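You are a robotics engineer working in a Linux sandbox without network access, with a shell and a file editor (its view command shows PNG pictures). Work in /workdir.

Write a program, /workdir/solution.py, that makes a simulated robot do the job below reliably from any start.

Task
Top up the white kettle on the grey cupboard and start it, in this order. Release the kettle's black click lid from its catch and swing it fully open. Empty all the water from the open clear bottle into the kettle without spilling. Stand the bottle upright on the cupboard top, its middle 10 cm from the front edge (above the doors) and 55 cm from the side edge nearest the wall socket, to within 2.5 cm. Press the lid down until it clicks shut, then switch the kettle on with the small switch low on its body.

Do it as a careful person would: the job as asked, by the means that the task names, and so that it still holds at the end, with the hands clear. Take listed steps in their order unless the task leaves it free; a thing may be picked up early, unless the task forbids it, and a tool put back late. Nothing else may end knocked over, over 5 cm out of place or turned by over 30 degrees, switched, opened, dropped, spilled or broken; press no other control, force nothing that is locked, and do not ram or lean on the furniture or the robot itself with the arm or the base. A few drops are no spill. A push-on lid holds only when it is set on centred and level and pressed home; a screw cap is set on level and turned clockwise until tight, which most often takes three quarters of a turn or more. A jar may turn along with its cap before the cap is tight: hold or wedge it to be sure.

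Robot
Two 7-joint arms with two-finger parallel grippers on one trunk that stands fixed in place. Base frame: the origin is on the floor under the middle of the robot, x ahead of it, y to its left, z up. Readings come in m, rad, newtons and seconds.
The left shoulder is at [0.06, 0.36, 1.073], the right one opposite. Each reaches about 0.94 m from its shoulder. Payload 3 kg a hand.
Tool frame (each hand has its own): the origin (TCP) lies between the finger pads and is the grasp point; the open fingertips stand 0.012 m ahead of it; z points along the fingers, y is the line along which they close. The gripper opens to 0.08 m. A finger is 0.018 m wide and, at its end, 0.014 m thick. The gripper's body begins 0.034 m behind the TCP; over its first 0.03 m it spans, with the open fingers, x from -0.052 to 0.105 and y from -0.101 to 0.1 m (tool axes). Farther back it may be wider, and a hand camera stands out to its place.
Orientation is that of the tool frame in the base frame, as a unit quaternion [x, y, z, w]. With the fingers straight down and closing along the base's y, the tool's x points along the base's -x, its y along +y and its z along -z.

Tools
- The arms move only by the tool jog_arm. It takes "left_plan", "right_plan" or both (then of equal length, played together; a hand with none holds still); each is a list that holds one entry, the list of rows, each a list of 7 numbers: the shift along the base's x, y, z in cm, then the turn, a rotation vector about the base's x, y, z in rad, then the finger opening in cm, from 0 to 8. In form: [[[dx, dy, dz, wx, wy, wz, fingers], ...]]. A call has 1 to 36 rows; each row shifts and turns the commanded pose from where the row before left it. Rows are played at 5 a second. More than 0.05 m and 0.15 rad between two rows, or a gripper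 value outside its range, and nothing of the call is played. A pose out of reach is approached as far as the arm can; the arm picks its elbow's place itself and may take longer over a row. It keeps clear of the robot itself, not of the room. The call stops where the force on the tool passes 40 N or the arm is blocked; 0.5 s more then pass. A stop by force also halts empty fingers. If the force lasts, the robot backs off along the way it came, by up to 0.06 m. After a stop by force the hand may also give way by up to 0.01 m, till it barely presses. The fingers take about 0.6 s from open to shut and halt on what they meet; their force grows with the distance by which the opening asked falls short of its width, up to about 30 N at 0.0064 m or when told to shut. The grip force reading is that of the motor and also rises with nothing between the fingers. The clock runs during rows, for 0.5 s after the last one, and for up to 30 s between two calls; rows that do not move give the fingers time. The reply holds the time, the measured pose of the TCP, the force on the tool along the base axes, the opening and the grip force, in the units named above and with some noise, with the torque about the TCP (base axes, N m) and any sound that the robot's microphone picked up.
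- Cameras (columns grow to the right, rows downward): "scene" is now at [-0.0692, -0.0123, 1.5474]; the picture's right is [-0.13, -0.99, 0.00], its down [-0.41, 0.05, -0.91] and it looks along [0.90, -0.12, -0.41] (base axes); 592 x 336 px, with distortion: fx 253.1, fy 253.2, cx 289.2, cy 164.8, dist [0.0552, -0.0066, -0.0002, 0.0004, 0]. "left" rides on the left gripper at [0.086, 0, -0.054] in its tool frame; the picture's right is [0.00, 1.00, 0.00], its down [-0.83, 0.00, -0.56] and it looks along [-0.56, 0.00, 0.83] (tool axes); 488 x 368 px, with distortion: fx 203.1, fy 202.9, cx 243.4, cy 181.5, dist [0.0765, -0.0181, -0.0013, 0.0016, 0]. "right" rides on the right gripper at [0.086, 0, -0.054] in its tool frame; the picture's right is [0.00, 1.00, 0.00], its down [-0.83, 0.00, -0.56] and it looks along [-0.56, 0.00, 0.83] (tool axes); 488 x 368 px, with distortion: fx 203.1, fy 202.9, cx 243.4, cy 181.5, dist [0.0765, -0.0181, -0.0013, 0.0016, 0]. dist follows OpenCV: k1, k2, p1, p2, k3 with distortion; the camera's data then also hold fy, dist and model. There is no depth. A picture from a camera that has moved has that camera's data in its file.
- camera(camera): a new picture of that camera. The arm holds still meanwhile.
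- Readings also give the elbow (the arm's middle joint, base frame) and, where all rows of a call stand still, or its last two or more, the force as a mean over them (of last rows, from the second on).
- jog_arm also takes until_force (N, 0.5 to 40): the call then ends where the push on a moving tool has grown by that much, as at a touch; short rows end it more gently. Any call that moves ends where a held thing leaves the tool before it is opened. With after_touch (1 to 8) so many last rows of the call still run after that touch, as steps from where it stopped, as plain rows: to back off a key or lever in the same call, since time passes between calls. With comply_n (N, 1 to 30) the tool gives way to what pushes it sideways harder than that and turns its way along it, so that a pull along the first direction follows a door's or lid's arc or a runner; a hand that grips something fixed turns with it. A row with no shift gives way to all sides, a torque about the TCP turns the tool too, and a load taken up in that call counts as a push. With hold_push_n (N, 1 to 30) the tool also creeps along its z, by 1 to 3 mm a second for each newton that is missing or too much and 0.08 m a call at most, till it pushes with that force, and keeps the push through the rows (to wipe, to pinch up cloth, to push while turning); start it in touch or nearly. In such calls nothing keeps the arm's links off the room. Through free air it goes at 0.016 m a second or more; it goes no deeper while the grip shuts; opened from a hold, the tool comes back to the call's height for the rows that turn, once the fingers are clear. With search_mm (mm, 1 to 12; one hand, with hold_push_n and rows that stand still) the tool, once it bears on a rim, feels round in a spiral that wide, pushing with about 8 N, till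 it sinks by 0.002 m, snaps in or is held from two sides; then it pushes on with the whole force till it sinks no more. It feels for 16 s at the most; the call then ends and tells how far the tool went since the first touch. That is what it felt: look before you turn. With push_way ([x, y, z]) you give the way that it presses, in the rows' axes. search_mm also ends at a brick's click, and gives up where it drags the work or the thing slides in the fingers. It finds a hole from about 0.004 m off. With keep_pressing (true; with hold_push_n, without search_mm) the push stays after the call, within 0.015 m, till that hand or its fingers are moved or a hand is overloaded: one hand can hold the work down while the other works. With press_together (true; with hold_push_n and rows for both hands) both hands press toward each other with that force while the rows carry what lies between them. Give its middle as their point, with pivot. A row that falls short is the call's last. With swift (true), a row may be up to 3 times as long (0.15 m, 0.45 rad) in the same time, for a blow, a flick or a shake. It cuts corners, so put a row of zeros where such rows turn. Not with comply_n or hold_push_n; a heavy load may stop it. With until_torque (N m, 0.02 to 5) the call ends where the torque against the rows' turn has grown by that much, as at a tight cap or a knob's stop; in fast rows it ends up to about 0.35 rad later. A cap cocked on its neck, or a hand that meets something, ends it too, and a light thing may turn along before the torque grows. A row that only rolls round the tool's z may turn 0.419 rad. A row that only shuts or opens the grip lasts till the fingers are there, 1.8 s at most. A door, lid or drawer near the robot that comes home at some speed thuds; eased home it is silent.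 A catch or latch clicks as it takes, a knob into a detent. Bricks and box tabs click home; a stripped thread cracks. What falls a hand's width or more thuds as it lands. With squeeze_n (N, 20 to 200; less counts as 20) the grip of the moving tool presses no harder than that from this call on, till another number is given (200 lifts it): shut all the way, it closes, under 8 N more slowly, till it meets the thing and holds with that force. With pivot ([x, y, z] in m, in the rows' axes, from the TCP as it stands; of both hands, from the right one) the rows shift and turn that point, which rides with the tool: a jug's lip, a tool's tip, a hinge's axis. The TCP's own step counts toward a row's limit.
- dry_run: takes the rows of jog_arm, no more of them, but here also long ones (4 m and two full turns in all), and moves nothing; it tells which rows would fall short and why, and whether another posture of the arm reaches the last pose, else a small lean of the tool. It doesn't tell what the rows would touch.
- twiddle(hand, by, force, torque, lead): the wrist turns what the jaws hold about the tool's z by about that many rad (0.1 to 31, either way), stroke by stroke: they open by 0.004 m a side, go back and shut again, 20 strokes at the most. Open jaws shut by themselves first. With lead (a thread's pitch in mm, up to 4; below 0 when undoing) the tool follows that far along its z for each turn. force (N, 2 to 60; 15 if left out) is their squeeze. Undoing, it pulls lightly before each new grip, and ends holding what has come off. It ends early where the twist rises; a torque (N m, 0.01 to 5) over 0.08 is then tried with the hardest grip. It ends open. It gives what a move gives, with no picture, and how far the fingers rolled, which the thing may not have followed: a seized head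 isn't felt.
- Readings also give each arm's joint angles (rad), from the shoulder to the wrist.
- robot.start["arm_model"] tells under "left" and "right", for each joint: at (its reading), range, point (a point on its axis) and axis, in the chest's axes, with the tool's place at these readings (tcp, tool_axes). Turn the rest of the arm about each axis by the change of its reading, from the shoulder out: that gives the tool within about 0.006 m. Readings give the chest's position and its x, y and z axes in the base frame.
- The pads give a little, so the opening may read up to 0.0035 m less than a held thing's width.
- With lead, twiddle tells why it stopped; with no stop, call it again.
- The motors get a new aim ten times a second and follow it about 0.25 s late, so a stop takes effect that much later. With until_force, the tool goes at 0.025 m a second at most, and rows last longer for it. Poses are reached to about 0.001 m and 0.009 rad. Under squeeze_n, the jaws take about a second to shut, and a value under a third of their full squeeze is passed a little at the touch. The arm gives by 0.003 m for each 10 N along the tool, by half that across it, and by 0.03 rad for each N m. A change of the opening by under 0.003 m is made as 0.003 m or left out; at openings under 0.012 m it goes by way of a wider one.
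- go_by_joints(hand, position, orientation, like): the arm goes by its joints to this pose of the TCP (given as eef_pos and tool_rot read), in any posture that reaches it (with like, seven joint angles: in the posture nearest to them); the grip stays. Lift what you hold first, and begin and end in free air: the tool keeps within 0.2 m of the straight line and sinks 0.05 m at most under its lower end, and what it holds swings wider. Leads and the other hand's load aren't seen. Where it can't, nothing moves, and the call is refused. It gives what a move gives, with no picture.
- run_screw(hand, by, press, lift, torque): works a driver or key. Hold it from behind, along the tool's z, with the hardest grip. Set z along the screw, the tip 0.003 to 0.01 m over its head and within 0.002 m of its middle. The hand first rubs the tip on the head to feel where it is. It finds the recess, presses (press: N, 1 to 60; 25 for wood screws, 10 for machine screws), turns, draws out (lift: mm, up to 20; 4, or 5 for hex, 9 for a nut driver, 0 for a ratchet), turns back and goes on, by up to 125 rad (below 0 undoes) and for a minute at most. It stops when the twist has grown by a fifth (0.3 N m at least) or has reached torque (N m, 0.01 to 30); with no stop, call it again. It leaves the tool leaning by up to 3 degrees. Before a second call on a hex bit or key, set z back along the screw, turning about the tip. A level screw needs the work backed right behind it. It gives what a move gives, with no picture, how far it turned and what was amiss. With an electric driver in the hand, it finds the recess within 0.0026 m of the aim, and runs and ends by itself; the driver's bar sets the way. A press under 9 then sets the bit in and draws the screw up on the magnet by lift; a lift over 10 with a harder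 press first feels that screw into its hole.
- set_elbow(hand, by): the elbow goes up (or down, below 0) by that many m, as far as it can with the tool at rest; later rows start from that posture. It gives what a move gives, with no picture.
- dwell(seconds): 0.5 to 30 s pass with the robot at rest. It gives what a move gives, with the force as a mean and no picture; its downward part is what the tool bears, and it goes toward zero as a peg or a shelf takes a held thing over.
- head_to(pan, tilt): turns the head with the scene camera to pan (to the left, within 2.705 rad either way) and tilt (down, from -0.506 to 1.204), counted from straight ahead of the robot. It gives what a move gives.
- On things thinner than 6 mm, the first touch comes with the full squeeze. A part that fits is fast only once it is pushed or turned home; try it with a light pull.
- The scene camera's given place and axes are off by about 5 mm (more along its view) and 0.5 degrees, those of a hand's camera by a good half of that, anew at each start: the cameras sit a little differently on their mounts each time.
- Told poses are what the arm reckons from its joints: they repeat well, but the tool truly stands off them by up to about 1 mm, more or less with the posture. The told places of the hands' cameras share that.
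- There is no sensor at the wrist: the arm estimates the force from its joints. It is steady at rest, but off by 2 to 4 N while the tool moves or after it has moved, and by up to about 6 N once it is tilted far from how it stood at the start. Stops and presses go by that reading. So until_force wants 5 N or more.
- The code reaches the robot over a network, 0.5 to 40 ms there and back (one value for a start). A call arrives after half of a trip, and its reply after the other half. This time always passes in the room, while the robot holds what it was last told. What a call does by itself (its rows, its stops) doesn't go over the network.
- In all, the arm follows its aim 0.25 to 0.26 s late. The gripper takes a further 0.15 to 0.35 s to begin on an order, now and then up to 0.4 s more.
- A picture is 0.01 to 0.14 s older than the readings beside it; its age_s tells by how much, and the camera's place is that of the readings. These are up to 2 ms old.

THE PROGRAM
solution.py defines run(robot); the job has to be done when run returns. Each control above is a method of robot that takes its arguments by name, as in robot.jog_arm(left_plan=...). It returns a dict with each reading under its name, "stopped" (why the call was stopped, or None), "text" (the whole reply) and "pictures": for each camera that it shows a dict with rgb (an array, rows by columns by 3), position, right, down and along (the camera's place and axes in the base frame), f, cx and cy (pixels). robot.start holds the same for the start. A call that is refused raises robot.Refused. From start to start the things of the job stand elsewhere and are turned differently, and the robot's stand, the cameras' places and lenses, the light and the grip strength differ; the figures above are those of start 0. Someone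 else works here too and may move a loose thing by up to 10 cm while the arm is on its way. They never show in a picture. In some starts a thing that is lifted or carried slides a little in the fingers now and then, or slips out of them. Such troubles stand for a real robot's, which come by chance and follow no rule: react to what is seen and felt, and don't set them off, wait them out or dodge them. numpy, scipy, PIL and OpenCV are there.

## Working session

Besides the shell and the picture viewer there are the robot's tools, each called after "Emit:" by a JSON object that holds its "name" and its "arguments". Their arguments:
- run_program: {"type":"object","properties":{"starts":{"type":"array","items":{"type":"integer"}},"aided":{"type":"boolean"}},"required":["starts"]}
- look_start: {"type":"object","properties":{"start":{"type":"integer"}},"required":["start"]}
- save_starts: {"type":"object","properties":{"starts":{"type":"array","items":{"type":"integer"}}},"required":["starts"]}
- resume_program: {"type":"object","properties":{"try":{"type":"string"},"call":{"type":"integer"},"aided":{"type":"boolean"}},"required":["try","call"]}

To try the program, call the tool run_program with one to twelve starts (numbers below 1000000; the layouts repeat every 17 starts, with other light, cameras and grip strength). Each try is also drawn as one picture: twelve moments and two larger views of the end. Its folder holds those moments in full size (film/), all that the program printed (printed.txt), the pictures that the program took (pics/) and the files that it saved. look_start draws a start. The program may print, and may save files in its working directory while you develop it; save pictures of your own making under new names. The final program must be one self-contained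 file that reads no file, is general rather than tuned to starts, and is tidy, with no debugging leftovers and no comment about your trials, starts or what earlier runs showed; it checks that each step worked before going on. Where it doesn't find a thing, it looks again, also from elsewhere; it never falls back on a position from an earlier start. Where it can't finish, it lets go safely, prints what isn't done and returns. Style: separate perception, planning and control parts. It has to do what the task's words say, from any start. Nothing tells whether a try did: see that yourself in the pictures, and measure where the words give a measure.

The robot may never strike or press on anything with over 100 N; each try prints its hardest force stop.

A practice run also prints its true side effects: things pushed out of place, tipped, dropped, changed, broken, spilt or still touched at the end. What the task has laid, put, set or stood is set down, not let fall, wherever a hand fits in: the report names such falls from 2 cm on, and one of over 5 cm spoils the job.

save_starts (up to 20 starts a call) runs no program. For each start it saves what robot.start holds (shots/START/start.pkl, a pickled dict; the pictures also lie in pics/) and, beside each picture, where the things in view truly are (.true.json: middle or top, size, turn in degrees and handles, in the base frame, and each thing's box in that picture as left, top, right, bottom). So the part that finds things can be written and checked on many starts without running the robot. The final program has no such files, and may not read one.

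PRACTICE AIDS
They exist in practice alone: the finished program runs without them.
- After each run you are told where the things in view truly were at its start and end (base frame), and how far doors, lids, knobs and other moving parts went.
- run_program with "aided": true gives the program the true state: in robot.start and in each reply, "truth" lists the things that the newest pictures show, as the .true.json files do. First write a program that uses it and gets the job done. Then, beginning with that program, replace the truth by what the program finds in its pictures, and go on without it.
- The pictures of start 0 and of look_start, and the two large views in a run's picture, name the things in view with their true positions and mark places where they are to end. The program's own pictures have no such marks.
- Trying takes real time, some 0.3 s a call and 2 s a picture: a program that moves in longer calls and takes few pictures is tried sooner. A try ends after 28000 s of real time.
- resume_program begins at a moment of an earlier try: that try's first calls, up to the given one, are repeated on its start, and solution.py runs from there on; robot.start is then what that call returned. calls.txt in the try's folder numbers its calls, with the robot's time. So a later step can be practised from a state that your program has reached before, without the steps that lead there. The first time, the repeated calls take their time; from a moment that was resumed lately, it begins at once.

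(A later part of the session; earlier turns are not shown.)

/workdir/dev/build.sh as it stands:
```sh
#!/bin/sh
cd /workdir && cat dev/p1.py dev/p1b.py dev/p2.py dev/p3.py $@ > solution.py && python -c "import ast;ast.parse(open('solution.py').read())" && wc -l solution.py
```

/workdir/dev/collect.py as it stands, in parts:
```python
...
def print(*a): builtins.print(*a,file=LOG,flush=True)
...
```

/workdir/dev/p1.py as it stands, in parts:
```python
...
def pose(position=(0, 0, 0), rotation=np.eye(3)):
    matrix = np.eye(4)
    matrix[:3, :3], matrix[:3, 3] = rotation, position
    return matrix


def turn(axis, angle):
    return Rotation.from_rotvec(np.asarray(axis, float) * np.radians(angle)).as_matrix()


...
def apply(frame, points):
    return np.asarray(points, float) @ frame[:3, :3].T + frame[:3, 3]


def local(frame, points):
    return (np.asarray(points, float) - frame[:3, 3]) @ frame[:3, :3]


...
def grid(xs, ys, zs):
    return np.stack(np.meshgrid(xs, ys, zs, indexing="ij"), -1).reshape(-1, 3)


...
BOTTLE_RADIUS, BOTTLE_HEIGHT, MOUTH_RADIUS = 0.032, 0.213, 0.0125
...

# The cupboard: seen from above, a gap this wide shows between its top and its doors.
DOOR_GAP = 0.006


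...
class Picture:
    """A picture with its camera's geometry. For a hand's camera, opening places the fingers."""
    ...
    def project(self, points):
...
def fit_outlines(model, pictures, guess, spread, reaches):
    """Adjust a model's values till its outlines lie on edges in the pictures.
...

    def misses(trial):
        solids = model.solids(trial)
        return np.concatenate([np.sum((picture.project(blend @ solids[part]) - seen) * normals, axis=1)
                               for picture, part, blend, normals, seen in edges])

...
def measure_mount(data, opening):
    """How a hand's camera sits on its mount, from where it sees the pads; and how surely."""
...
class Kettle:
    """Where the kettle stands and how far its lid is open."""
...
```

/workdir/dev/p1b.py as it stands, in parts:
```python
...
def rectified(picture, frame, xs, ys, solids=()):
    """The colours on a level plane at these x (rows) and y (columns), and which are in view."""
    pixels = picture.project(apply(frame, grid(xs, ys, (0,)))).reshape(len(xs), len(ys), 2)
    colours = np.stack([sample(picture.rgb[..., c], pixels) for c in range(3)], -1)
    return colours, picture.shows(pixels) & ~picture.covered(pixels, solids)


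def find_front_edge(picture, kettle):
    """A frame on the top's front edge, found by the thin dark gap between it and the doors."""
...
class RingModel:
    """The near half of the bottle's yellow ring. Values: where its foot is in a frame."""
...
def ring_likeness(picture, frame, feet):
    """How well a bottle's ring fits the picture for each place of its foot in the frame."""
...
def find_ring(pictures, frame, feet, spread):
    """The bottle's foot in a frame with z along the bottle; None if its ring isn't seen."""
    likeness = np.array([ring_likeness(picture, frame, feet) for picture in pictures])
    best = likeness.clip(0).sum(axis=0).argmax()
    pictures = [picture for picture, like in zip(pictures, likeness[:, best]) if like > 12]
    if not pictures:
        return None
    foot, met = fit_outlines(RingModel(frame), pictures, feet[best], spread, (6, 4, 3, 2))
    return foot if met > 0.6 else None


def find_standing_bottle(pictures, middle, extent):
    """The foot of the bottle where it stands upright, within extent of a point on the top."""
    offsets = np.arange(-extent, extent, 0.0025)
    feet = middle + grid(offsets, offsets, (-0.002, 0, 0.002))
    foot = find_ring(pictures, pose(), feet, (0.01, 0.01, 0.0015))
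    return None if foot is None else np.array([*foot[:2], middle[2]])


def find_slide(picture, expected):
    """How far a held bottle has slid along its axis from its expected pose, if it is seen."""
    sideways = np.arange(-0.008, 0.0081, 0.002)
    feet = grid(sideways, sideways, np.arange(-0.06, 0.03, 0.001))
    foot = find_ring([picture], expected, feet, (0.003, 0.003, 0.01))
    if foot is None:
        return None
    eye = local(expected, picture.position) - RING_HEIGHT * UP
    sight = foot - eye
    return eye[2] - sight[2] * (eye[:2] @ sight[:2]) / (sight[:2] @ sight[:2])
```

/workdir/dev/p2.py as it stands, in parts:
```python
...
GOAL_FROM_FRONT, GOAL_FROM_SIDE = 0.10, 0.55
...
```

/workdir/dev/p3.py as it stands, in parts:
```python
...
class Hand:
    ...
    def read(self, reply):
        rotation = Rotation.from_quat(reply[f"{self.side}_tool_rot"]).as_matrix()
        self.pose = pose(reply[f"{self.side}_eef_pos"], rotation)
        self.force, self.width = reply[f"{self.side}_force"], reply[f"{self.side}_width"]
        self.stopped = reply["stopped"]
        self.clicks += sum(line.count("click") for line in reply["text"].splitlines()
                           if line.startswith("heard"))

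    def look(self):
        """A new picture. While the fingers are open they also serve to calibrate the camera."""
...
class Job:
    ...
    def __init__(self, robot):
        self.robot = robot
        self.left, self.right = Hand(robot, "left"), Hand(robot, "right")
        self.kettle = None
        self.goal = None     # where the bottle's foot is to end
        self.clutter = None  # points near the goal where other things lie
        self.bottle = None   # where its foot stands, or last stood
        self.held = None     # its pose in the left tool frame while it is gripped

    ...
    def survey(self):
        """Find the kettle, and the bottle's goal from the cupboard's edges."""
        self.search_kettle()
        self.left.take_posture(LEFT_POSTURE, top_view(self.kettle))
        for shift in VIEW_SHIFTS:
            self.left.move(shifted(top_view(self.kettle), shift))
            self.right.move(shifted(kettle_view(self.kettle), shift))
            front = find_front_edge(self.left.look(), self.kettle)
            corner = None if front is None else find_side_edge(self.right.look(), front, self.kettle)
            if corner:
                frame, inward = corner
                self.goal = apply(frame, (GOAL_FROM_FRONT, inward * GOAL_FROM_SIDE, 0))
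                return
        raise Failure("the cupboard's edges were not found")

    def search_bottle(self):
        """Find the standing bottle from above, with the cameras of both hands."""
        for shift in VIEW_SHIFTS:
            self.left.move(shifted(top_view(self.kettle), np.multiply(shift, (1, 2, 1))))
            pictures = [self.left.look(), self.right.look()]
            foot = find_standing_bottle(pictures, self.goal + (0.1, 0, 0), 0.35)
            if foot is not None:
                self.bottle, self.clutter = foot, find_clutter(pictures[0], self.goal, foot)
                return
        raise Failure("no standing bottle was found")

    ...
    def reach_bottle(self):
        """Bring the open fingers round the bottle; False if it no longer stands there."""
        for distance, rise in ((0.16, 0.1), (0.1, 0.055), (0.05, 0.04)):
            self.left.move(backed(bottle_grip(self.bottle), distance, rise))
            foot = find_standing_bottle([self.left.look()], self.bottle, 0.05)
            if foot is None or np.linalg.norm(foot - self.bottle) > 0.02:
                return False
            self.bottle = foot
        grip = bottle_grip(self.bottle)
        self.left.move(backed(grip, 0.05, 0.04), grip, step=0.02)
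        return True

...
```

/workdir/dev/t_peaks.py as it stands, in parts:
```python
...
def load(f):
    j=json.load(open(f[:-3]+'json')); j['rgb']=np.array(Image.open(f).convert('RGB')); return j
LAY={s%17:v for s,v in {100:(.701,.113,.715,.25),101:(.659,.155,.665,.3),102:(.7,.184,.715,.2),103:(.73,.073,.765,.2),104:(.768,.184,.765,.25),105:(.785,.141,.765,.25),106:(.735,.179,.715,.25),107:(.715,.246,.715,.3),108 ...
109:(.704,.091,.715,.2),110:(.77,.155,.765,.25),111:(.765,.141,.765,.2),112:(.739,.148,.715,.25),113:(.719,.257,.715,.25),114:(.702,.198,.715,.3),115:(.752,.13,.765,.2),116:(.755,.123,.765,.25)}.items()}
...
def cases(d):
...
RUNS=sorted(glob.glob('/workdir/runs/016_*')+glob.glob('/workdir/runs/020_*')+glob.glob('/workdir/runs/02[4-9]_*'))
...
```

```bash
cd /workdir; python - <<'EOF'
def rep(s,a,b):
    assert s.count(a)==1,(a,s.count(a)); return s.replace(a,b)
p=open('dev/p1b.py').read()
a=p.index('def find_standing_bottle'); b=p.index('def find_slide')
p=p[:a]+'''def find_standing_bottle(pictures, frame, depth, width):
    """The foot of the upright bottle, within this depth and width round a frame on the top."""
    xs, ys = (np.arange(-size / 2, size / 2, 0.0025) for size in (depth, width))
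    foot = find_ring(pictures, frame, grid(xs, ys, (-0.002, 0, 0.002)), (0.01, 0.01, 0.0015))
    return None if foot is None else apply(frame, foot * (1, 1, 0))


'''+p[b:]
open('dev/p1b.py','w').write(p)
p=open('dev/p1.py').read()
p=rep(p,'''# The cupboard: seen from above, a gap this wide shows between its top and its doors.
DOOR_GAP = 0.006
''','''# The cupboard: seen from above, a thin gap shows between its top and its doors.
TOP_DEPTH, DOOR_GAP = 0.42, 0.006
''')
open('dev/p1.py','w').write(p)
p=open('dev/p3.py').read()
p=rep(p,'''        self.goal = None     # where the bottle's foot is to end
''','''        self.top = None      # a frame on the cupboard top, midway between its front and back
        self.goal = None     # where the bottle's foot is to end
''')
p=rep(p,'''                self.goal = apply(frame, (GOAL_FROM_FRONT, inward * GOAL_FROM_SIDE, 0))
''','''                self.top = frame @ pose((TOP_DEPTH / 2, inward * GOAL_FROM_SIDE, 0))
                self.goal = apply(frame, (GOAL_FROM_FRONT, inward * GOAL_FROM_SIDE, 0))
''')
p=rep(p,'''find_standing_bottle(pictures, self.goal + (0.1, 0, 0), 0.35)''','''find_standing_bottle(pictures, self.top, TOP_DEPTH - BOTTLE_RADIUS, 0.7)''')
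p=rep(p,'''find_standing_bottle([self.left.look()], self.bottle, 0.05)''','''find_standing_bottle([self.left.look()], pose(self.bottle), 0.1, 0.1)''')
open('dev/p3.py','w').write(p)
p=open('dev/p1.py').read()
p=rep(p,'''    def misses(trial):
        solids = model.solids(trial)
''','''    def misses(candidate):
        solids = model.solids(candidate)
''')
open('dev/p1.py','w').write(p)
EOF
dev/build.sh; cat > dev/t_search.py <<'EOF'
from t_peaks import *
def work(d):
    out=[]; rng=np.random.default_rng(0)
    for s,n,Ps,true,goal in cases(d):
        for _ in range(3):
            top=S.pose(goal+(0.11,0,0)+rng.normal(0,1,3)*(.002,.002,.0008),S.turn(S.UP,rng.normal(0,.4)))
            f=S.find_standing_bottle(Ps,top,S.TOP_DEPTH-S.BOTTLE_RADIUS,0.7)
            out.append((999 if f is None else round(1000*np.linalg.norm((f-true)[:2]),1),s,n))
    return out
if __name__=='__main__':
    with Pool(2) as p: R=sorted(sum(p.map(work,RUNS),[]))
    print(len(R),R[len(R)//2],R[-20:])
EOF
cd dev && time python t_search.py
```

```text
1076 solution.py
258 (np.float64(2.7), 1207, 29) [(np.float64(9.1), 38, 54), (np.float64(9.3), 90210, 95), (np.float64(9.6), 250003, 95), (np.float64(9.8), 250003, 95), (np.float64(9.9), 113, 94), (np.float64(15.8), 114, 97), (np.float64(16.2), 114, 94), (np.float64(16.2), 114, 97), (np.float64(16.5), 114, 94), (np.float64(16.8), 114, 94), (np.float64(16.8), 114, 97), (np.float64(18.0), 38, 118), (np.float64(18.1), 38, 118), (np.float64(18.5), 38, 118), (999, 38, 30), (999, 38, 30), (999, 38, 30), (999, 38, 30), (999, 111, 29), (999, 111, 29)]
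real	1m52.451s
user	3m27.496s
sys	0m10.662s
```

```bash
cd /workdir/dev; cat > t_miss.py <<'EOF'
from t_peaks import *
W=Image.new('RGB',(3*360,4*240))
for i,(d,nn) in enumerate((('016_start38',30),('020_start38',30),('025_start111',29))):
    rng=np.random.default_rng(0)
    for s,n,Ps,true,goal in cases('/workdir/runs/'+d):
        if n!=nn: continue
        for _ in range(3):
            top=S.pose(goal+(0.11,0,0)+rng.normal(0,1,3)*(.002,.002,.0008),S.turn(S.UP,rng.normal(0,.4)))
            feet=S.grid(np.arange(-.194,.194,.0025),np.arange(-.35,.35,.0025),(-.002,0,.002))
            L=np.array([S.ring_likeness(P,top,feet) for P in Ps]); b=L.clip(0).sum(0).argmax()
            print(d,(S.apply(top,feet[b])-true).round(4),L[:,b].round(),[round(S.fit_outlines(S.RingModel(top),Q,feet[b],(0.01,0.01,0.0015),(6,4,3,2))[1],2) for Q in ([Ps[0]],[Ps[1]],Ps)])
        for k,P in enumerate(Ps):
            c=P.project(true+(0,0,.2)).round().astype(int); box=(c[0]-24,c[1]-16,c[0]+24,c[1]+16)
            W.paste(Image.fromarray(P.rgb.astype('uint8')).crop(box).resize((360,240),Image.BICUBIC),(360*i,480*k))
            W.paste(Image.fromarray((P.yellow*3+60).clip(0,255).astype('uint8')).crop(box).resize((360,240),Image.NEAREST),(360*i,480*k+240))
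W.save('v4.png')
EOF
python t_miss.py
```

```text
016_start38 [-0.0012  0.0032  0.0005] [31. 20.] [np.float64(0.7), np.float64(0.78), np.float64(0.84)]
016_start38 [-0.0021  0.0036  0.001 ] [30. 17.] [np.float64(0.7), np.float64(0.78), np.float64(0.47)]
016_start38 [-0.0029  0.0034  0.0015] [31. 15.] [np.float64(0.7), np.float64(0.78), np.float64(0.47)]
020_start38 [-0.0012  0.0032  0.0005] [30. 12.] [np.float64(0.7), np.float64(0.78), np.float64(0.79)]
020_start38 [-0.0021  0.0036  0.001 ] [29. 17.] [np.float64(0.7), np.float64(0.78), np.float64(0.47)]
020_start38 [-0.0029  0.0034  0.0015] [30. 14.] [np.float64(0.7), np.float64(0.78), np.float64(0.47)]
025_start111 [0.0013 0.0037 0.0005] [25. 13.] [np.float64(0.8), np.float64(0.89), np.float64(0.47)]
025_start111 [0.0028 0.0015 0.001 ] [24. 15.] [np.float64(0.7), np.float64(0.89), np.float64(0.47)]
025_start111 [ 0.0021  0.0014 -0.0025] [22. 16.] [np.float64(0.7), np.float64(0.89), np.float64(0.79)]
```

```bash
cd /workdir; python - <<'EOF'
def rep(s,a,b):
    assert s.count(a)==1,(a,s.count(a)); return s.replace(a,b)
p=open('dev/p1b.py').read()
p=rep(p,'''    if not pictures:
        return None
    foot, met = fit_outlines(RingModel(frame), pictures, feet[best], spread, (6, 4, 3, 2))
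    return foot if met > 0.6 else None
''','''    for count in range(len(pictures), 0, -1):  # where the pictures disagree, the first decides
        foot, met = fit_outlines(RingModel(frame), pictures[:count], feet[best], spread, (6, 4, 3, 2))
        if met > 0.6:
            return foot
    return None
''')
open('dev/p1b.py','w').write(p)
EOF
dev/build.sh; cd dev; python t_search.py; cp ../solution.py final_v4.py
```

```text
1077 solution.py
258 (np.float64(2.7), 1207, 29) [(np.float64(7.1), 107, 95), (np.float64(7.6), 114, 123), (np.float64(7.8), 107, 95), (np.float64(8.7), 38, 54), (np.float64(8.8), 38, 54), (np.float64(9.0), 250003, 95), (np.float64(9.1), 38, 54), (np.float64(9.3), 90210, 95), (np.float64(9.6), 250003, 95), (np.float64(9.8), 250003, 95), (np.float64(9.9), 113, 94), (np.float64(15.8), 114, 97), (np.float64(16.2), 114, 94), (np.float64(16.2), 114, 97), (np.float64(16.5), 114, 94), (np.float64(16.8), 114, 94), (np.float64(16.8), 114, 97), (np.float64(18.0), 38, 118), (np.float64(18.1), 38, 118), (np.float64(18.5), 38, 118)]
```

```bash
cd /workdir/dev; cat > t_edge2.py <<'EOF'
from t_peaks import *
import cv2
def work(d):
    s=int(d.split('start')[-1]); g=np.array([*LAY[s%17][2:],0.8593]); k=S.Kettle([g[0]+0.095,g[1]-0.352,0.8593,90,0])
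    rs=sorted(glob.glob(d+'/pics/*_right.png')); ls=sorted(glob.glob(d+'/pics/*_left.png'))
    M=[max((S.measure_mount(load(f),0.08) for f in fs[1:n]),key=lambda m:m[1])[0] for fs,n in ((ls,3),(rs,4))]
    L=S.Picture(load(ls[2]),0.08,M[0]); R=S.Picture(load(rs[3]),0.08,M[1])
    xs, ys = np.arange(-0.35, -0.09, 0.001), np.arange(-0.15, 0.6, 0.01); good=bad=0
    for h in np.arange(-30,30.1,0.5):
        c,seen=S.rectified(L,S.pose(k.foot,S.turn(S.UP,h)),xs,ys); sh=np.log(c.mean(2)+8)
        gr=(np.minimum(sh[:-12],sh[12:])-sh[6:-6]).clip(-0.1,0.4); seen=seen[:-12]&seen[12:]
        dep=np.sum(gr*seen,1)/np.maximum(seen.sum(1),len(ys)/2)
        ok=(np.abs(xs[6:-6]+0.198)<0.012)&(abs(h)<2.1)
        good=max(good,(dep*ok).max()); bad=max(bad,(dep*~ok).max())
    fr=S.find_front_edge(L,k); mid=S.local(fr,k.foot)[1]; xs=np.arange(0.03,0.35,0.005); g2=b2=0; by=None
    for inward in (1,-1):
        ys=mid-inward*np.arange(0.1,0.35,0.001); c,seen=S.rectified(R,fr,xs,ys,k.solids()); sh=np.log(cv2.blur(c,(3,3))+8)
        st=np.linalg.norm(sh[:,6:]-sh[:,:-6],axis=2); seen=seen[:,6:]&seen[:,:-6]
        for y,step,u in zip(ys[3:-3],st.T,seen.T):
            v=np.percentile(step[u],20) if u.sum()>=25 else 0
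            if abs(y-mid+0.198)<0.01: g2=max(g2,v)
            elif v>b2: b2,by=v,round(y-mid+0.198,3)
    return s,round(good,3),round(bad,3),round(g2,3),round(b2,3),by
if __name__=='__main__':
    with Pool(2) as p: R=p.map(work,RUNS)
    for r in sorted(R,key=lambda r:r[1]/r[2])[:4]: print('front',*r)
    for r in sorted(R,key=lambda r:r[3]/r[4])[:6]: print('side',*r)
EOF
python t_edge2.py
```

```text
front 108 0.331 0.167 0.29 0.144 0.016
front 47011 0.337 0.159 0.275 0.103 0.015
front 777001 0.352 0.162 0.308 0.116 0.015
front 1207 0.341 0.156 0.252 0.103 0.015
side 404040 0.363 0.144 0.256 0.139 0.017
side 111 0.352 0.144 0.263 0.142 0.014
side 36 0.331 0.088 0.255 0.132 0.014
side 108 0.331 0.167 0.29 0.144 0.016
side 100 0.341 0.125 0.317 0.154 0.014
side 37 0.341 0.124 0.276 0.132 0.017
```

Emit:
{"name": "run_program", "arguments": {"starts": [200,201,202,203,204,205,206,207,208]}}

```text
start 200: the program ran to its end; ended at 180 s after 104 calls; force stops 0; side effects: none; picture: runs/027_start200/film.png
truly, at the start (base frame, m): kettle lid middle [0.861, -0.155, 1.075], turned to -0.0 degrees (shut 0.0, open 82.0); water bottle middle [0.752, 0.13, 0.966], turned 128.0 degrees; kettle middle [0.86, -0.183, 0.974], turned -90.0 degrees; drinks cupboard top top [0.877, 0.15, 0.86], turned -90.0 degrees; kettle switch middle [0.763, -0.207, 0.898], turned to 0.0 degrees (shut 0.0, open 14.0)
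truly, at the end (base frame, m): kettle lid middle [0.861, -0.155, 1.075], turned to -0.0 degrees (shut 0.0, open 82.0); water bottle middle [0.77, 0.204, 0.966], turned 122.0 degrees; kettle middle [0.86, -0.183, 0.974], turned -90.0 degrees; drinks cupboard top top [0.877, 0.15, 0.86], turned -90.0 degrees; kettle switch middle [0.765, -0.207, 0.888], turned to 14.0 degrees (shut 0.0, open 14.0); kettle base middle [0.86, -0.152, 0.871], turned -90.0 degrees; teaspoon middle [0.74, 0.309, 0.867], turned 110.0 degrees; kettle cord middle [1.007, -0.241, 0.9]; lid middle [0.82, 0.279, 0.866], turned 90.0 degrees; cup lid middle [0.9, 0.399, 0.979], turned -90.0 degrees; kettle plug middle [1.072, -0.29, 0.99], turned -90.0 degrees
truly, parts that move: kettle lid turns from 0 (shut) to 82 (open) degrees: -0 at the start, -0 to 82 on the way, -0 at the end; kettle switch turns from 0 (shut) to 14 (open) degrees: 0 at the start, 0 to 14 on the way, 14 at the end
Done: the kettle is topped up, shut and switched on, and the bottle stands at its place.

start 201: the program ran to its end; ended at 179 s after 104 calls; force stops 0; side effects: none; picture: runs/027_start201/film.png
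truly, at the start (base frame, m): kettle lid middle [0.861, -0.105, 1.075], turned to -0.0 degrees (shut 0.0, open 82.0); water bottle middle [0.755, 0.123, 0.966], turned -140.0 degrees; kettle middle [0.86, -0.133, 0.974], turned -90.0 degrees; drinks cupboard top top [0.877, 0.2, 0.86], turned -90.0 degrees; kettle switch middle [0.763, -0.157, 0.898], turned to 0.0 degrees (shut 0.0, open 14.0)
truly, at the end (base frame, m): kettle lid middle [0.861, -0.105, 1.075], turned to -0.0 degrees (shut 0.0, open 82.0); water bottle middle [0.766, 0.251, 0.966], turned -133.0 degrees; kettle middle [0.86, -0.133, 0.974], turned -90.0 degrees; drinks cupboard top top [0.877, 0.2, 0.86], turned -90.0 degrees; kettle switch middle [0.764, -0.156, 0.888], turned to 14.0 degrees (shut 0.0, open 14.0); kettle base middle [0.86, -0.102, 0.871], turned -90.0 degrees; kettle cord middle [1.007, -0.191, 0.9]; teaspoon middle [0.74, 0.391, 0.867], turned 110.0 degrees; kettle plug middle [1.072, -0.24, 0.99], turned -90.0 degrees; lid middle [0.82, 0.361, 0.866], turned 90.0 degrees
truly, parts that move: kettle lid turns from 0 (shut) to 82 (open) degrees: -0 at the start, -0 to 82 on the way, -0 at the end; kettle switch turns from 0 (shut) to 14 (open) degrees: 0 at the start, 0 to 14 on the way, 14 at the end
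Done: the kettle is topped up, shut and switched on, and the bottle stands at its place.

start 202: the program ran to its end; ended at 177 s after 104 calls; force stops 0; side effects: none; picture: runs/027_start202/film.png
truly, at the start (base frame, m): kettle lid middle [0.811, -0.105, 1.075], turned to -0.0 degrees (shut 0.0, open 82.0); water bottle middle [0.701, 0.113, 0.966], turned 122.0 degrees; kettle middle [0.81, -0.133, 0.974], turned -90.0 degrees; drinks cupboard top top [0.827, 0.2, 0.86], turned -90.0 degrees; kettle switch middle [0.713, -0.157, 0.898], turned to 0.0 degrees (shut 0.0, open 14.0)
truly, at the end (base frame, m): kettle lid middle [0.81, -0.105, 1.075], turned to -0.0 degrees (shut 0.0, open 82.0); water bottle middle [0.713, 0.251, 0.966], turned 128.0 degrees; kettle middle [0.81, -0.133, 0.974], turned -90.0 degrees; drinks cupboard top top [0.827, 0.2, 0.86], turned -90.0 degrees; kettle switch middle [0.714, -0.157, 0.888], turned to 14.0 degrees (shut 0.0, open 14.0); kettle base middle [0.81, -0.102, 0.871], turned -90.0 degrees; teaspoon middle [0.69, 0.369, 0.867], turned 110.0 degrees; kettle cord middle [0.957, -0.191, 0.9]; lid middle [0.77, 0.339, 0.866], turned 90.0 degrees; cup lid middle [0.85, 0.459, 0.979], turned -90.0 degrees; kettle plug middle [1.022, -0.24, 0.99], turned -90.0 degrees
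truly, parts that move: kettle lid turns from 0 (shut) to 82 (open) degrees: -0 at the start, -0 to 82 on the way, -0 at the end; kettle switch turns from 0 (shut) to 14 (open) degrees: 0 at the start, 0 to 14 on the way, 14 at the end
Done: the kettle is topped up, shut and switched on, and the bottle stands at its place.

start 203: the program ran to its end; ended at 178 s after 104 calls; force stops 0; side effects: none; picture: runs/027_start203/film.png
truly, at the start (base frame, m): kettle lid middle [0.761, -0.055, 1.075], turned to -0.0 degrees (shut 0.0, open 82.0); water bottle middle [0.659, 0.155, 0.966], turned 66.0 degrees; kettle middle [0.76, -0.083, 0.974], turned -90.0 degrees; drinks cupboard top top [0.777, 0.25, 0.86], turned -90.0 degrees; kettle switch middle [0.663, -0.107, 0.898], turned to 0.0 degrees (shut 0.0, open 14.0)
truly, at the end (base frame, m): kettle lid middle [0.761, -0.055, 1.075], turned to -0.0 degrees (shut 0.0, open 82.0); water bottle middle [0.667, 0.302, 0.966], turned 71.0 degrees; kettle middle [0.76, -0.083, 0.974], turned -90.0 degrees; drinks cupboard top top [0.777, 0.25, 0.86], turned -90.0 degrees; kettle switch middle [0.664, -0.107, 0.888], turned to 14.0 degrees (shut 0.0, open 14.0); kettle base middle [0.76, -0.052, 0.871], turned -90.0 degrees; kettle cord middle [0.907, -0.141, 0.9]; teaspoon middle [0.64, 0.437, 0.867], turned 110.0 degrees; lid middle [0.72, 0.407, 0.866], turned 90.0 degrees; kettle plug middle [0.972, -0.19, 0.99], turned -90.0 degrees
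truly, parts that move: kettle lid turns from 0 (shut) to 82 (open) degrees: -0 at the start, -0 to 82 on the way, -0 at the end; kettle switch turns from 0 (shut) to 14 (open) degrees: 0 at the start, 0 to 14 on the way, 14 at the end
Done: the kettle is topped up, shut and switched on, and the bottle stands at its place.

start 204: the program ran to its end; ended at 178 s after 104 calls; force stops 0; side effects: none; picture: runs/027_start204/film.png
truly, at the start (base frame, m): kettle lid middle [0.811, -0.155, 1.075], turned to -0.0 degrees (shut 0.0, open 82.0); water bottle middle [0.7, 0.184, 0.966], turned 176.0 degrees; kettle middle [0.81, -0.183, 0.974], turned -90.0 degrees; drinks cupboard top top [0.827, 0.15, 0.86], turned -90.0 degrees; kettle switch middle [0.713, -0.207, 0.898], turned to 0.0 degrees (shut 0.0, open 14.0)
truly, at the end (base frame, m): kettle lid middle [0.811, -0.156, 1.075], turned to -0.0 degrees (shut 0.0, open 82.0); water bottle middle [0.715, 0.198, 0.966], turned 178.0 degrees; kettle middle [0.81, -0.184, 0.974], turned -90.0 degrees; drinks cupboard top top [0.827, 0.15, 0.86], turned -90.0 degrees; kettle switch middle [0.714, -0.207, 0.888], turned to 14.0 degrees (shut 0.0, open 14.0); kettle base middle [0.81, -0.152, 0.871], turned -90.0 degrees; kettle cord middle [0.957, -0.241, 0.9]; teaspoon middle [0.69, 0.323, 0.867], turned 110.0 degrees; lid middle [0.77, 0.293, 0.866], turned 90.0 degrees; kettle plug middle [1.022, -0.29, 0.99], turned -90.0 degrees; cup lid middle [0.85, 0.413, 0.979], turned -90.0 degrees
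truly, parts that move: kettle lid turns from 0 (shut) to 82 (open) degrees: -0 at the start, -0 to 82 on the way, -0 at the end; kettle switch turns from 0 (shut) to 14 (open) degrees: 0 at the start, 0 to 14 on the way, 14 at the end
Done: the kettle is topped up, shut and switched on, and the bottle stands at its place.

start 205: the program ran to its end; ended at 119 s after 70 calls; force stops 1, the hardest at 53 N; side effects: water is still touched; picture: runs/027_start205/film.png
truly, at the start (base frame, m): kettle lid middle [0.861, -0.155, 1.075], turned to -0.0 degrees (shut 0.0, open 82.0); water bottle middle [0.73, 0.073, 0.966], turned -39.0 degrees; kettle middle [0.86, -0.183, 0.974], turned -90.0 degrees; drinks cupboard top top [0.877, 0.15, 0.86], turned -90.0 degrees; kettle switch middle [0.763, -0.207, 0.898], turned to 0.0 degrees (shut 0.0, open 14.0)
truly, at the end (base frame, m): kettle lid middle [0.861, -0.205, 1.132], turned to 81.8 degrees (shut 0.0, open 82.0); water bottle middle [0.745, 0.077, 0.968], turned -40.0 degrees; kettle middle [0.861, -0.184, 0.974], turned -91.0 degrees; drinks cupboard top top [0.877, 0.15, 0.86], turned -90.0 degrees; kettle switch middle [0.764, -0.206, 0.898], turned to 0.0 degrees (shut 0.0, open 14.0); lid middle [0.779, 0.25, 0.866], turned 90.0 degrees; mug middle [0.96, 0.11, 0.907], turned -110.0 degrees; teaspoon middle [0.699, 0.28, 0.867], turned 110.0 degrees; kettle base middle [0.86, -0.152, 0.871], turned -90.0 degrees; cup lid middle [0.859, 0.37, 0.979], turned -90.0 degrees; white paper cup middle [0.859, 0.37, 0.918], turned -90.0 degrees; kettle cord middle [1.007, -0.241, 0.9]
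truly, parts that move: kettle lid turns from 0 (shut) to 82 (open) degrees: -0 at the start, -0 to 82 on the way, 81.8 at the end; kettle switch turns from 0 (shut) to 14 (open) degrees: 0 at the start, 0 to 0 on the way, 0 at the end
Stopped: stopped in row 10 (left hand): the held thing left the tool; the commanded pose is now the measured one. Not done: stand the bottle at its place; shut the lid; switch the kettle on.
The hands stay where they are: stopped in row 10 (left hand): the force on the tool passed its limit at 53 N (the readings are from after the stop); the commanded pose is now the measured one.

start 206: the program ran to its end; ended at 181 s after 104 calls; force stops 0; side effects: none; picture: runs/027_start206/film.png
truly, at the start (base frame, m): kettle lid middle [0.861, -0.105, 1.075], turned to -0.0 degrees (shut 0.0, open 82.0); water bottle middle [0.768, 0.184, 0.966], turned -136.0 degrees; kettle middle [0.86, -0.133, 0.974], turned -90.0 degrees; drinks cupboard top top [0.877, 0.2, 0.86], turned -90.0 degrees; kettle switch middle [0.763, -0.157, 0.898], turned to 0.0 degrees (shut 0.0, open 14.0)
truly, at the end (base frame, m): kettle lid middle [0.86, -0.105, 1.075], turned to -0.0 degrees (shut 0.0, open 82.0); water bottle middle [0.764, 0.249, 0.966], turned -131.0 degrees; kettle middle [0.86, -0.133, 0.974], turned -90.0 degrees; drinks cupboard top top [0.877, 0.2, 0.86], turned -90.0 degrees; kettle switch middle [0.764, -0.157, 0.888], turned to 14.0 degrees (shut 0.0, open 14.0); kettle base middle [0.86, -0.102, 0.871], turned -90.0 degrees; teaspoon middle [0.703, 0.33, 0.867], turned 110.0 degrees; cup lid middle [0.863, 0.42, 0.979], turned -90.0 degrees; lid middle [0.783, 0.3, 0.866], turned 90.0 degrees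; kettle cord middle [1.007, -0.191, 0.9]; kettle plug middle [1.072, -0.24, 0.99], turned -90.0 degrees
truly, parts that move: kettle lid turns from 0 (shut) to 82 (open) degrees: -0 at the start, -0 to 82 on the way, -0 at the end; kettle switch turns from 0 (shut) to 14 (open) degrees: 0 at the start, 0 to 14 on the way, 14 at the end
Done: the kettle is topped up, shut and switched on, and the bottle stands at its place.

start 207: the program ran to its end; ended at 178 s after 104 calls; force stops 0; side effects: none; picture: runs/027_start207/film.png
truly, at the start (base frame, m): kettle lid middle [0.861, -0.105, 1.075], turned to -0.0 degrees (shut 0.0, open 82.0); water bottle middle [0.785, 0.141, 0.966], turned 40.0 degrees; kettle middle [0.86, -0.133, 0.974], turned -90.0 degrees; drinks cupboard top top [0.877, 0.2, 0.86], turned -90.0 degrees; kettle switch middle [0.763, -0.157, 0.898], turned to 0.0 degrees (shut 0.0, open 14.0)
truly, at the end (base frame, m): kettle lid middle [0.861, -0.106, 1.075], turned to -0.0 degrees (shut 0.0, open 82.0); water bottle middle [0.764, 0.25, 0.966], turned 48.0 degrees; kettle middle [0.86, -0.134, 0.974], turned -90.0 degrees; drinks cupboard top top [0.877, 0.2, 0.86], turned -90.0 degrees; kettle switch middle [0.765, -0.157, 0.888], turned to 14.0 degrees (shut 0.0, open 14.0); kettle base middle [0.86, -0.102, 0.871], turned -90.0 degrees; kettle cord middle [1.007, -0.191, 0.9]; teaspoon middle [0.74, 0.401, 0.867], turned 110.0 degrees; kettle plug middle [1.072, -0.24, 0.99], turned -90.0 degrees; lid middle [0.82, 0.371, 0.866], turned 90.0 degrees
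truly, parts that move: kettle lid turns from 0 (shut) to 82 (open) degrees: -0 at the start, -0 to 82 on the way, -0 at the end; kettle switch turns from 0 (shut) to 14 (open) degrees: 0 at the start, 0 to 14 on the way, 14 at the end
Done: the kettle is topped up, shut and switched on, and the bottle stands at its place.

start 208: the program ran to its end; ended at 177 s after 104 calls; force stops 0; side effects: none; picture: runs/027_start208/film.png
truly, at the start (base frame, m): kettle lid middle [0.811, -0.105, 1.075], turned to -0.0 degrees (shut 0.0, open 82.0); water bottle middle [0.735, 0.179, 0.966], turned 91.0 degrees; kettle middle [0.81, -0.133, 0.974], turned -90.0 degrees; drinks cupboard top top [0.827, 0.2, 0.86], turned -90.0 degrees; kettle switch middle [0.713, -0.157, 0.898], turned to 0.0 degrees (shut 0.0, open 14.0)
truly, at the end (base frame, m): kettle lid middle [0.811, -0.106, 1.075], turned to -0.0 degrees (shut 0.0, open 82.0); water bottle middle [0.716, 0.249, 0.966], turned 95.0 degrees; kettle middle [0.81, -0.134, 0.974], turned -90.0 degrees; drinks cupboard top top [0.827, 0.2, 0.86], turned -90.0 degrees; kettle switch middle [0.714, -0.157, 0.888], turned to 14.0 degrees (shut 0.0, open 14.0); kettle base middle [0.81, -0.102, 0.871], turned -90.0 degrees; cup lid middle [0.801, 0.42, 0.979], turned -90.0 degrees; teaspoon middle [0.641, 0.33, 0.867], turned 110.0 degrees; lid middle [0.721, 0.3, 0.866], turned 90.0 degrees; kettle cord middle [0.957, -0.191, 0.9]; white paper cup middle [0.801, 0.42, 0.918], turned -90.0 degrees; kettle plug middle [1.022, -0.24, 0.99], turned -90.0 degrees
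truly, parts that move: kettle lid turns from 0 (shut) to 82 (open) degrees: -0 at the start, -0 to 82 on the way, -0 at the end; kettle switch turns from 0 (shut) to 14 (open) degrees: 0 at the start, 0 to 14 on the way, 14 at the end
Done: the kettle is topped up, shut and switched on, and the bottle stands at its place.
```

Emit:
{"name": "run_program", "arguments": {"starts": [209,210,211,212,213,214,215,216]}}

```text
start 209: the program ran to its end; ended at 176 s after 104 calls; force stops 0; side effects: none; picture: runs/028_start209/film.png
truly, at the start (base frame, m): kettle lid middle [0.811, -0.055, 1.075], turned to -0.0 degrees (shut 0.0, open 82.0); water bottle middle [0.715, 0.246, 0.966], turned 132.0 degrees; kettle middle [0.81, -0.083, 0.974], turned -90.0 degrees; drinks cupboard top top [0.827, 0.25, 0.86], turned -90.0 degrees; kettle switch middle [0.713, -0.107, 0.898], turned to 0.0 degrees (shut 0.0, open 14.0)
truly, at the end (base frame, m): kettle lid middle [0.81, -0.056, 1.075], turned to -0.0 degrees (shut 0.0, open 82.0); water bottle middle [0.724, 0.292, 0.966], turned 134.0 degrees; kettle middle [0.81, -0.084, 0.974], turned -90.0 degrees; drinks cupboard top top [0.827, 0.25, 0.86], turned -90.0 degrees; kettle switch middle [0.714, -0.107, 0.888], turned to 14.0 degrees (shut 0.0, open 14.0); kettle base middle [0.81, -0.052, 0.871], turned -90.0 degrees; teaspoon middle [0.671, 0.38, 0.867], turned 110.0 degrees; cup lid middle [0.831, 0.47, 0.979], turned -90.0 degrees; kettle cord middle [0.957, -0.141, 0.9]; lid middle [0.751, 0.35, 0.866], turned 90.0 degrees; kettle plug middle [1.022, -0.19, 0.99], turned -90.0 degrees
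truly, parts that move: kettle lid turns from 0 (shut) to 82 (open) degrees: -0 at the start, -0 to 82 on the way, -0 at the end; kettle switch turns from 0 (shut) to 14 (open) degrees: 0 at the start, 0 to 14 on the way, 14 at the end
Done: the kettle is topped up, shut and switched on, and the bottle stands at its place.

start 210: the program ran to its end; ended at 176 s after 104 calls; force stops 0; side effects: none; picture: runs/028_start210/film.png
truly, at the start (base frame, m): kettle lid middle [0.811, -0.105, 1.075], turned to -0.0 degrees (shut 0.0, open 82.0); water bottle middle [0.716, 0.229, 0.966], turned -90.0 degrees; kettle middle [0.81, -0.133, 0.974], turned -90.0 degrees; drinks cupboard top top [0.827, 0.2, 0.86], turned -90.0 degrees; kettle switch middle [0.713, -0.157, 0.898], turned to 0.0 degrees (shut 0.0, open 14.0)
truly, at the end (base frame, m): kettle lid middle [0.811, -0.106, 1.075], turned to -0.0 degrees (shut 0.0, open 82.0); water bottle middle [0.712, 0.252, 0.966], turned -88.0 degrees; kettle middle [0.811, -0.134, 0.974], turned -90.0 degrees; drinks cupboard top top [0.827, 0.2, 0.86], turned -90.0 degrees; kettle switch middle [0.715, -0.158, 0.888], turned to 14.0 degrees (shut 0.0, open 14.0); kettle base middle [0.81, -0.102, 0.871], turned -90.0 degrees; teaspoon middle [0.69, 0.36, 0.867], turned 110.0 degrees; kettle cord middle [0.957, -0.191, 0.9]; lid middle [0.77, 0.33, 0.866], turned 90.0 degrees; cup lid middle [0.85, 0.45, 0.979], turned -90.0 degrees; kettle plug middle [1.022, -0.24, 0.99], turned -90.0 degrees
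truly, parts that move: kettle lid turns from 0 (shut) to 82 (open) degrees: -0 at the start, -0 to 82 on the way, -0 at the end; kettle switch turns from 0 (shut) to 14 (open) degrees: 0 at the start, 0 to 14 on the way, 14 at the end
Done: the kettle is topped up, shut and switched on, and the bottle stands at its place.

start 211: the program ran to its end; ended at 176 s after 104 calls; force stops 0; side effects: none; picture: runs/028_start211/film.png
truly, at the start (base frame, m): kettle lid middle [0.811, -0.155, 1.075], turned to -0.0 degrees (shut 0.0, open 82.0); water bottle middle [0.704, 0.091, 0.966], turned 157.0 degrees; kettle middle [0.81, -0.183, 0.974], turned -90.0 degrees; drinks cupboard top top [0.827, 0.15, 0.86], turned -90.0 degrees; kettle switch middle [0.714, -0.207, 0.898], turned to 0.0 degrees (shut 0.0, open 14.0)
truly, at the end (base frame, m): kettle lid middle [0.811, -0.155, 1.075], turned to -0.0 degrees (shut 0.0, open 82.0); water bottle middle [0.715, 0.198, 0.966], turned 165.0 degrees; kettle middle [0.81, -0.183, 0.974], turned -90.0 degrees; drinks cupboard top top [0.827, 0.15, 0.86], turned -90.0 degrees; kettle switch middle [0.715, -0.206, 0.888], turned to 14.0 degrees (shut 0.0, open 14.0); kettle base middle [0.81, -0.152, 0.871], turned -90.0 degrees; kettle cord middle [0.957, -0.241, 0.9]; teaspoon middle [0.69, 0.348, 0.867], turned 110.0 degrees; kettle plug middle [1.022, -0.29, 0.99], turned -90.0 degrees; lid middle [0.77, 0.318, 0.866], turned 90.0 degrees
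truly, parts that move: kettle lid turns from 0 (shut) to 82 (open) degrees: -0 at the start, -0 to 82 on the way, -0 at the end; kettle switch turns from 0 (shut) to 14 (open) degrees: 0 at the start, 0 to 14 on the way, 14 at the end
Done: the kettle is topped up, shut and switched on, and the bottle stands at its place.

start 212: the program ran to its end; ended at 178 s after 104 calls; force stops 0; side effects: none; picture: runs/028_start212/film.png
truly, at the start (base frame, m): kettle lid middle [0.861, -0.105, 1.075], turned to -0.0 degrees (shut 0.0, open 82.0); water bottle middle [0.77, 0.155, 0.966], turned 121.0 degrees; kettle middle [0.86, -0.133, 0.974], turned -90.0 degrees; drinks cupboard top top [0.877, 0.2, 0.86], turned -90.0 degrees; kettle switch middle [0.763, -0.157, 0.898], turned to 0.0 degrees (shut 0.0, open 14.0)
truly, at the end (base frame, m): kettle lid middle [0.86, -0.106, 1.075], turned to -0.0 degrees (shut 0.0, open 82.0); water bottle middle [0.761, 0.25, 0.966], turned 127.0 degrees; kettle middle [0.86, -0.134, 0.974], turned -90.0 degrees; drinks cupboard top top [0.877, 0.2, 0.86], turned -90.0 degrees; kettle switch middle [0.764, -0.157, 0.888], turned to 14.0 degrees (shut 0.0, open 14.0); kettle base middle [0.86, -0.102, 0.871], turned -90.0 degrees; kettle cord middle [1.007, -0.191, 0.9]; teaspoon middle [0.74, 0.38, 0.867], turned 110.0 degrees; lid middle [0.82, 0.35, 0.866], turned 90.0 degrees; kettle plug middle [1.072, -0.24, 0.99], turned -90.0 degrees; cup lid middle [0.9, 0.47, 0.979], turned -90.0 degrees
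truly, parts that move: kettle lid turns from 0 (shut) to 82 (open) degrees: -0 at the start, -0 to 82 on the way, -0 at the end; kettle switch turns from 0 (shut) to 14 (open) degrees: 0 at the start, 0 to 14 on the way, 14 at the end
Done: the kettle is topped up, shut and switched on, and the bottle stands at its place.

start 213: the program ran to its end; ended at 177 s after 104 calls; force stops 0; side effects: none; picture: runs/028_start213/film.png
truly, at the start (base frame, m): kettle lid middle [0.861, -0.155, 1.075], turned to -0.0 degrees (shut 0.0, open 82.0); water bottle middle [0.765, 0.141, 0.966], turned -64.0 degrees; kettle middle [0.86, -0.183, 0.974], turned -90.0 degrees; drinks cupboard top top [0.877, 0.15, 0.86], turned -90.0 degrees; kettle switch middle [0.763, -0.207, 0.898], turned to 0.0 degrees (shut 0.0, open 14.0)
truly, at the end (base frame, m): kettle lid middle [0.86, -0.156, 1.075], turned to -0.0 degrees (shut 0.0, open 82.0); water bottle middle [0.765, 0.2, 0.966], turned -59.0 degrees; kettle middle [0.86, -0.184, 0.974], turned -90.0 degrees; drinks cupboard top top [0.877, 0.15, 0.86], turned -90.0 degrees; kettle switch middle [0.764, -0.207, 0.888], turned to 14.0 degrees (shut 0.0, open 14.0); kettle base middle [0.86, -0.152, 0.871], turned -90.0 degrees; teaspoon middle [0.706, 0.28, 0.867], turned 110.0 degrees; cup lid middle [0.866, 0.37, 0.979], turned -90.0 degrees; lid middle [0.786, 0.25, 0.866], turned 90.0 degrees; kettle cord middle [1.007, -0.241, 0.9]; kettle plug middle [1.072, -0.29, 0.99], turned -90.0 degrees
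truly, parts that move: kettle lid turns from 0 (shut) to 82 (open) degrees: -0 at the start, -0 to 82 on the way, -0 at the end; kettle switch turns from 0 (shut) to 14 (open) degrees: 0 at the start, 0 to 14 on the way, 14 at the end
Done: the kettle is topped up, shut and switched on, and the bottle stands at its place.

start 214: the program ran to its end; ended at 174 s after 104 calls; force stops 0; side effects: none; picture: runs/028_start214/film.png
truly, at the start (base frame, m): kettle lid middle [0.811, -0.105, 1.075], turned to -0.0 degrees (shut 0.0, open 82.0); water bottle middle [0.739, 0.148, 0.966], turned -30.0 degrees; kettle middle [0.81, -0.133, 0.974], turned -90.0 degrees; drinks cupboard top top [0.827, 0.2, 0.86], turned -90.0 degrees; kettle switch middle [0.713, -0.157, 0.898], turned to 0.0 degrees (shut 0.0, open 14.0)
truly, at the end (base frame, m): kettle lid middle [0.811, -0.105, 1.075], turned to -0.0 degrees (shut 0.0, open 82.0); water bottle middle [0.716, 0.25, 0.966], turned -23.0 degrees; kettle middle [0.81, -0.133, 0.974], turned -90.0 degrees; drinks cupboard top top [0.827, 0.2, 0.86], turned -90.0 degrees; kettle switch middle [0.714, -0.156, 0.888], turned to 14.0 degrees (shut 0.0, open 14.0); kettle base middle [0.81, -0.102, 0.871], turned -90.0 degrees; kettle cord middle [0.957, -0.191, 0.9]; teaspoon middle [0.69, 0.381, 0.867], turned 110.0 degrees; lid middle [0.77, 0.351, 0.866], turned 90.0 degrees; kettle plug middle [1.022, -0.24, 0.99], turned -90.0 degrees
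truly, parts that move: kettle lid turns from 0 (shut) to 82 (open) degrees: -0 at the start, -0 to 82 on the way, -0 at the end; kettle switch turns from 0 (shut) to 14 (open) degrees: 0 at the start, 0 to 14 on the way, 14 at the end
Done: the kettle is topped up, shut and switched on, and the bottle stands at its place.

start 215: the program ran to its end; ended at 175 s after 104 calls; force stops 0; side effects: none; picture: runs/028_start215/film.png
truly, at the start (base frame, m): kettle lid middle [0.811, -0.105, 1.075], turned to -0.0 degrees (shut 0.0, open 82.0); water bottle middle [0.719, 0.257, 0.966], turned -68.0 degrees; kettle middle [0.81, -0.133, 0.974], turned -90.0 degrees; drinks cupboard top top [0.827, 0.2, 0.86], turned -90.0 degrees; kettle switch middle [0.713, -0.157, 0.898], turned to 0.0 degrees (shut 0.0, open 14.0)
truly, at the end (base frame, m): kettle lid middle [0.811, -0.106, 1.075], turned to -0.0 degrees (shut 0.0, open 82.0); water bottle middle [0.715, 0.25, 0.966], turned -68.0 degrees; kettle middle [0.81, -0.134, 0.974], turned -90.0 degrees; drinks cupboard top top [0.827, 0.2, 0.86], turned -90.0 degrees; kettle switch middle [0.714, -0.156, 0.888], turned to 14.0 degrees (shut 0.0, open 14.0); kettle base middle [0.81, -0.102, 0.871], turned -90.0 degrees; kettle cord middle [0.957, -0.191, 0.9]; teaspoon middle [0.69, 0.401, 0.867], turned 110.0 degrees; kettle plug middle [1.022, -0.24, 0.99], turned -90.0 degrees; lid middle [0.77, 0.371, 0.866], turned 90.0 degrees
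truly, parts that move: kettle lid turns from 0 (shut) to 82 (open) degrees: -0 at the start, -0 to 82 on the way, -0 at the end; kettle switch turns from 0 (shut) to 14 (open) degrees: 0 at the start, 0 to 14 on the way, 14 at the end
Done: the kettle is topped up, shut and switched on, and the bottle stands at its place.

start 216: the program ran to its end; ended at 175 s after 104 calls; force stops 0; side effects: none; picture: runs/028_start216/film.png
truly, at the start (base frame, m): kettle lid middle [0.811, -0.055, 1.075], turned to -0.0 degrees (shut 0.0, open 82.0); water bottle middle [0.702, 0.198, 0.966], turned -26.0 degrees; kettle middle [0.81, -0.083, 0.974], turned -90.0 degrees; drinks cupboard top top [0.827, 0.25, 0.86], turned -90.0 degrees; kettle switch middle [0.713, -0.107, 0.898], turned to 0.0 degrees (shut 0.0, open 14.0)
truly, at the end (base frame, m): kettle lid middle [0.811, -0.056, 1.075], turned to -0.0 degrees (shut 0.0, open 82.0); water bottle middle [0.712, 0.3, 0.966], turned -18.0 degrees; kettle middle [0.81, -0.084, 0.974], turned -90.0 degrees; drinks cupboard top top [0.827, 0.25, 0.86], turned -90.0 degrees; kettle switch middle [0.715, -0.107, 0.888], turned to 14.0 degrees (shut 0.0, open 14.0); kettle base middle [0.81, -0.052, 0.871], turned -90.0 degrees; kettle cord middle [0.957, -0.141, 0.9]; teaspoon middle [0.69, 0.451, 0.867], turned 110.0 degrees; kettle plug middle [1.022, -0.19, 0.99], turned -90.0 degrees; lid middle [0.77, 0.421, 0.866], turned 90.0 degrees
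truly, parts that move: kettle lid turns from 0 (shut) to 82 (open) degrees: -0 at the start, -0 to 82 on the way, -0 at the end; kettle switch turns from 0 (shut) to 14 (open) degrees: 0 at the start, 0 to 14 on the way, 14 at the end
Done: the kettle is topped up, shut and switched on, and the bottle stands at its place.
```

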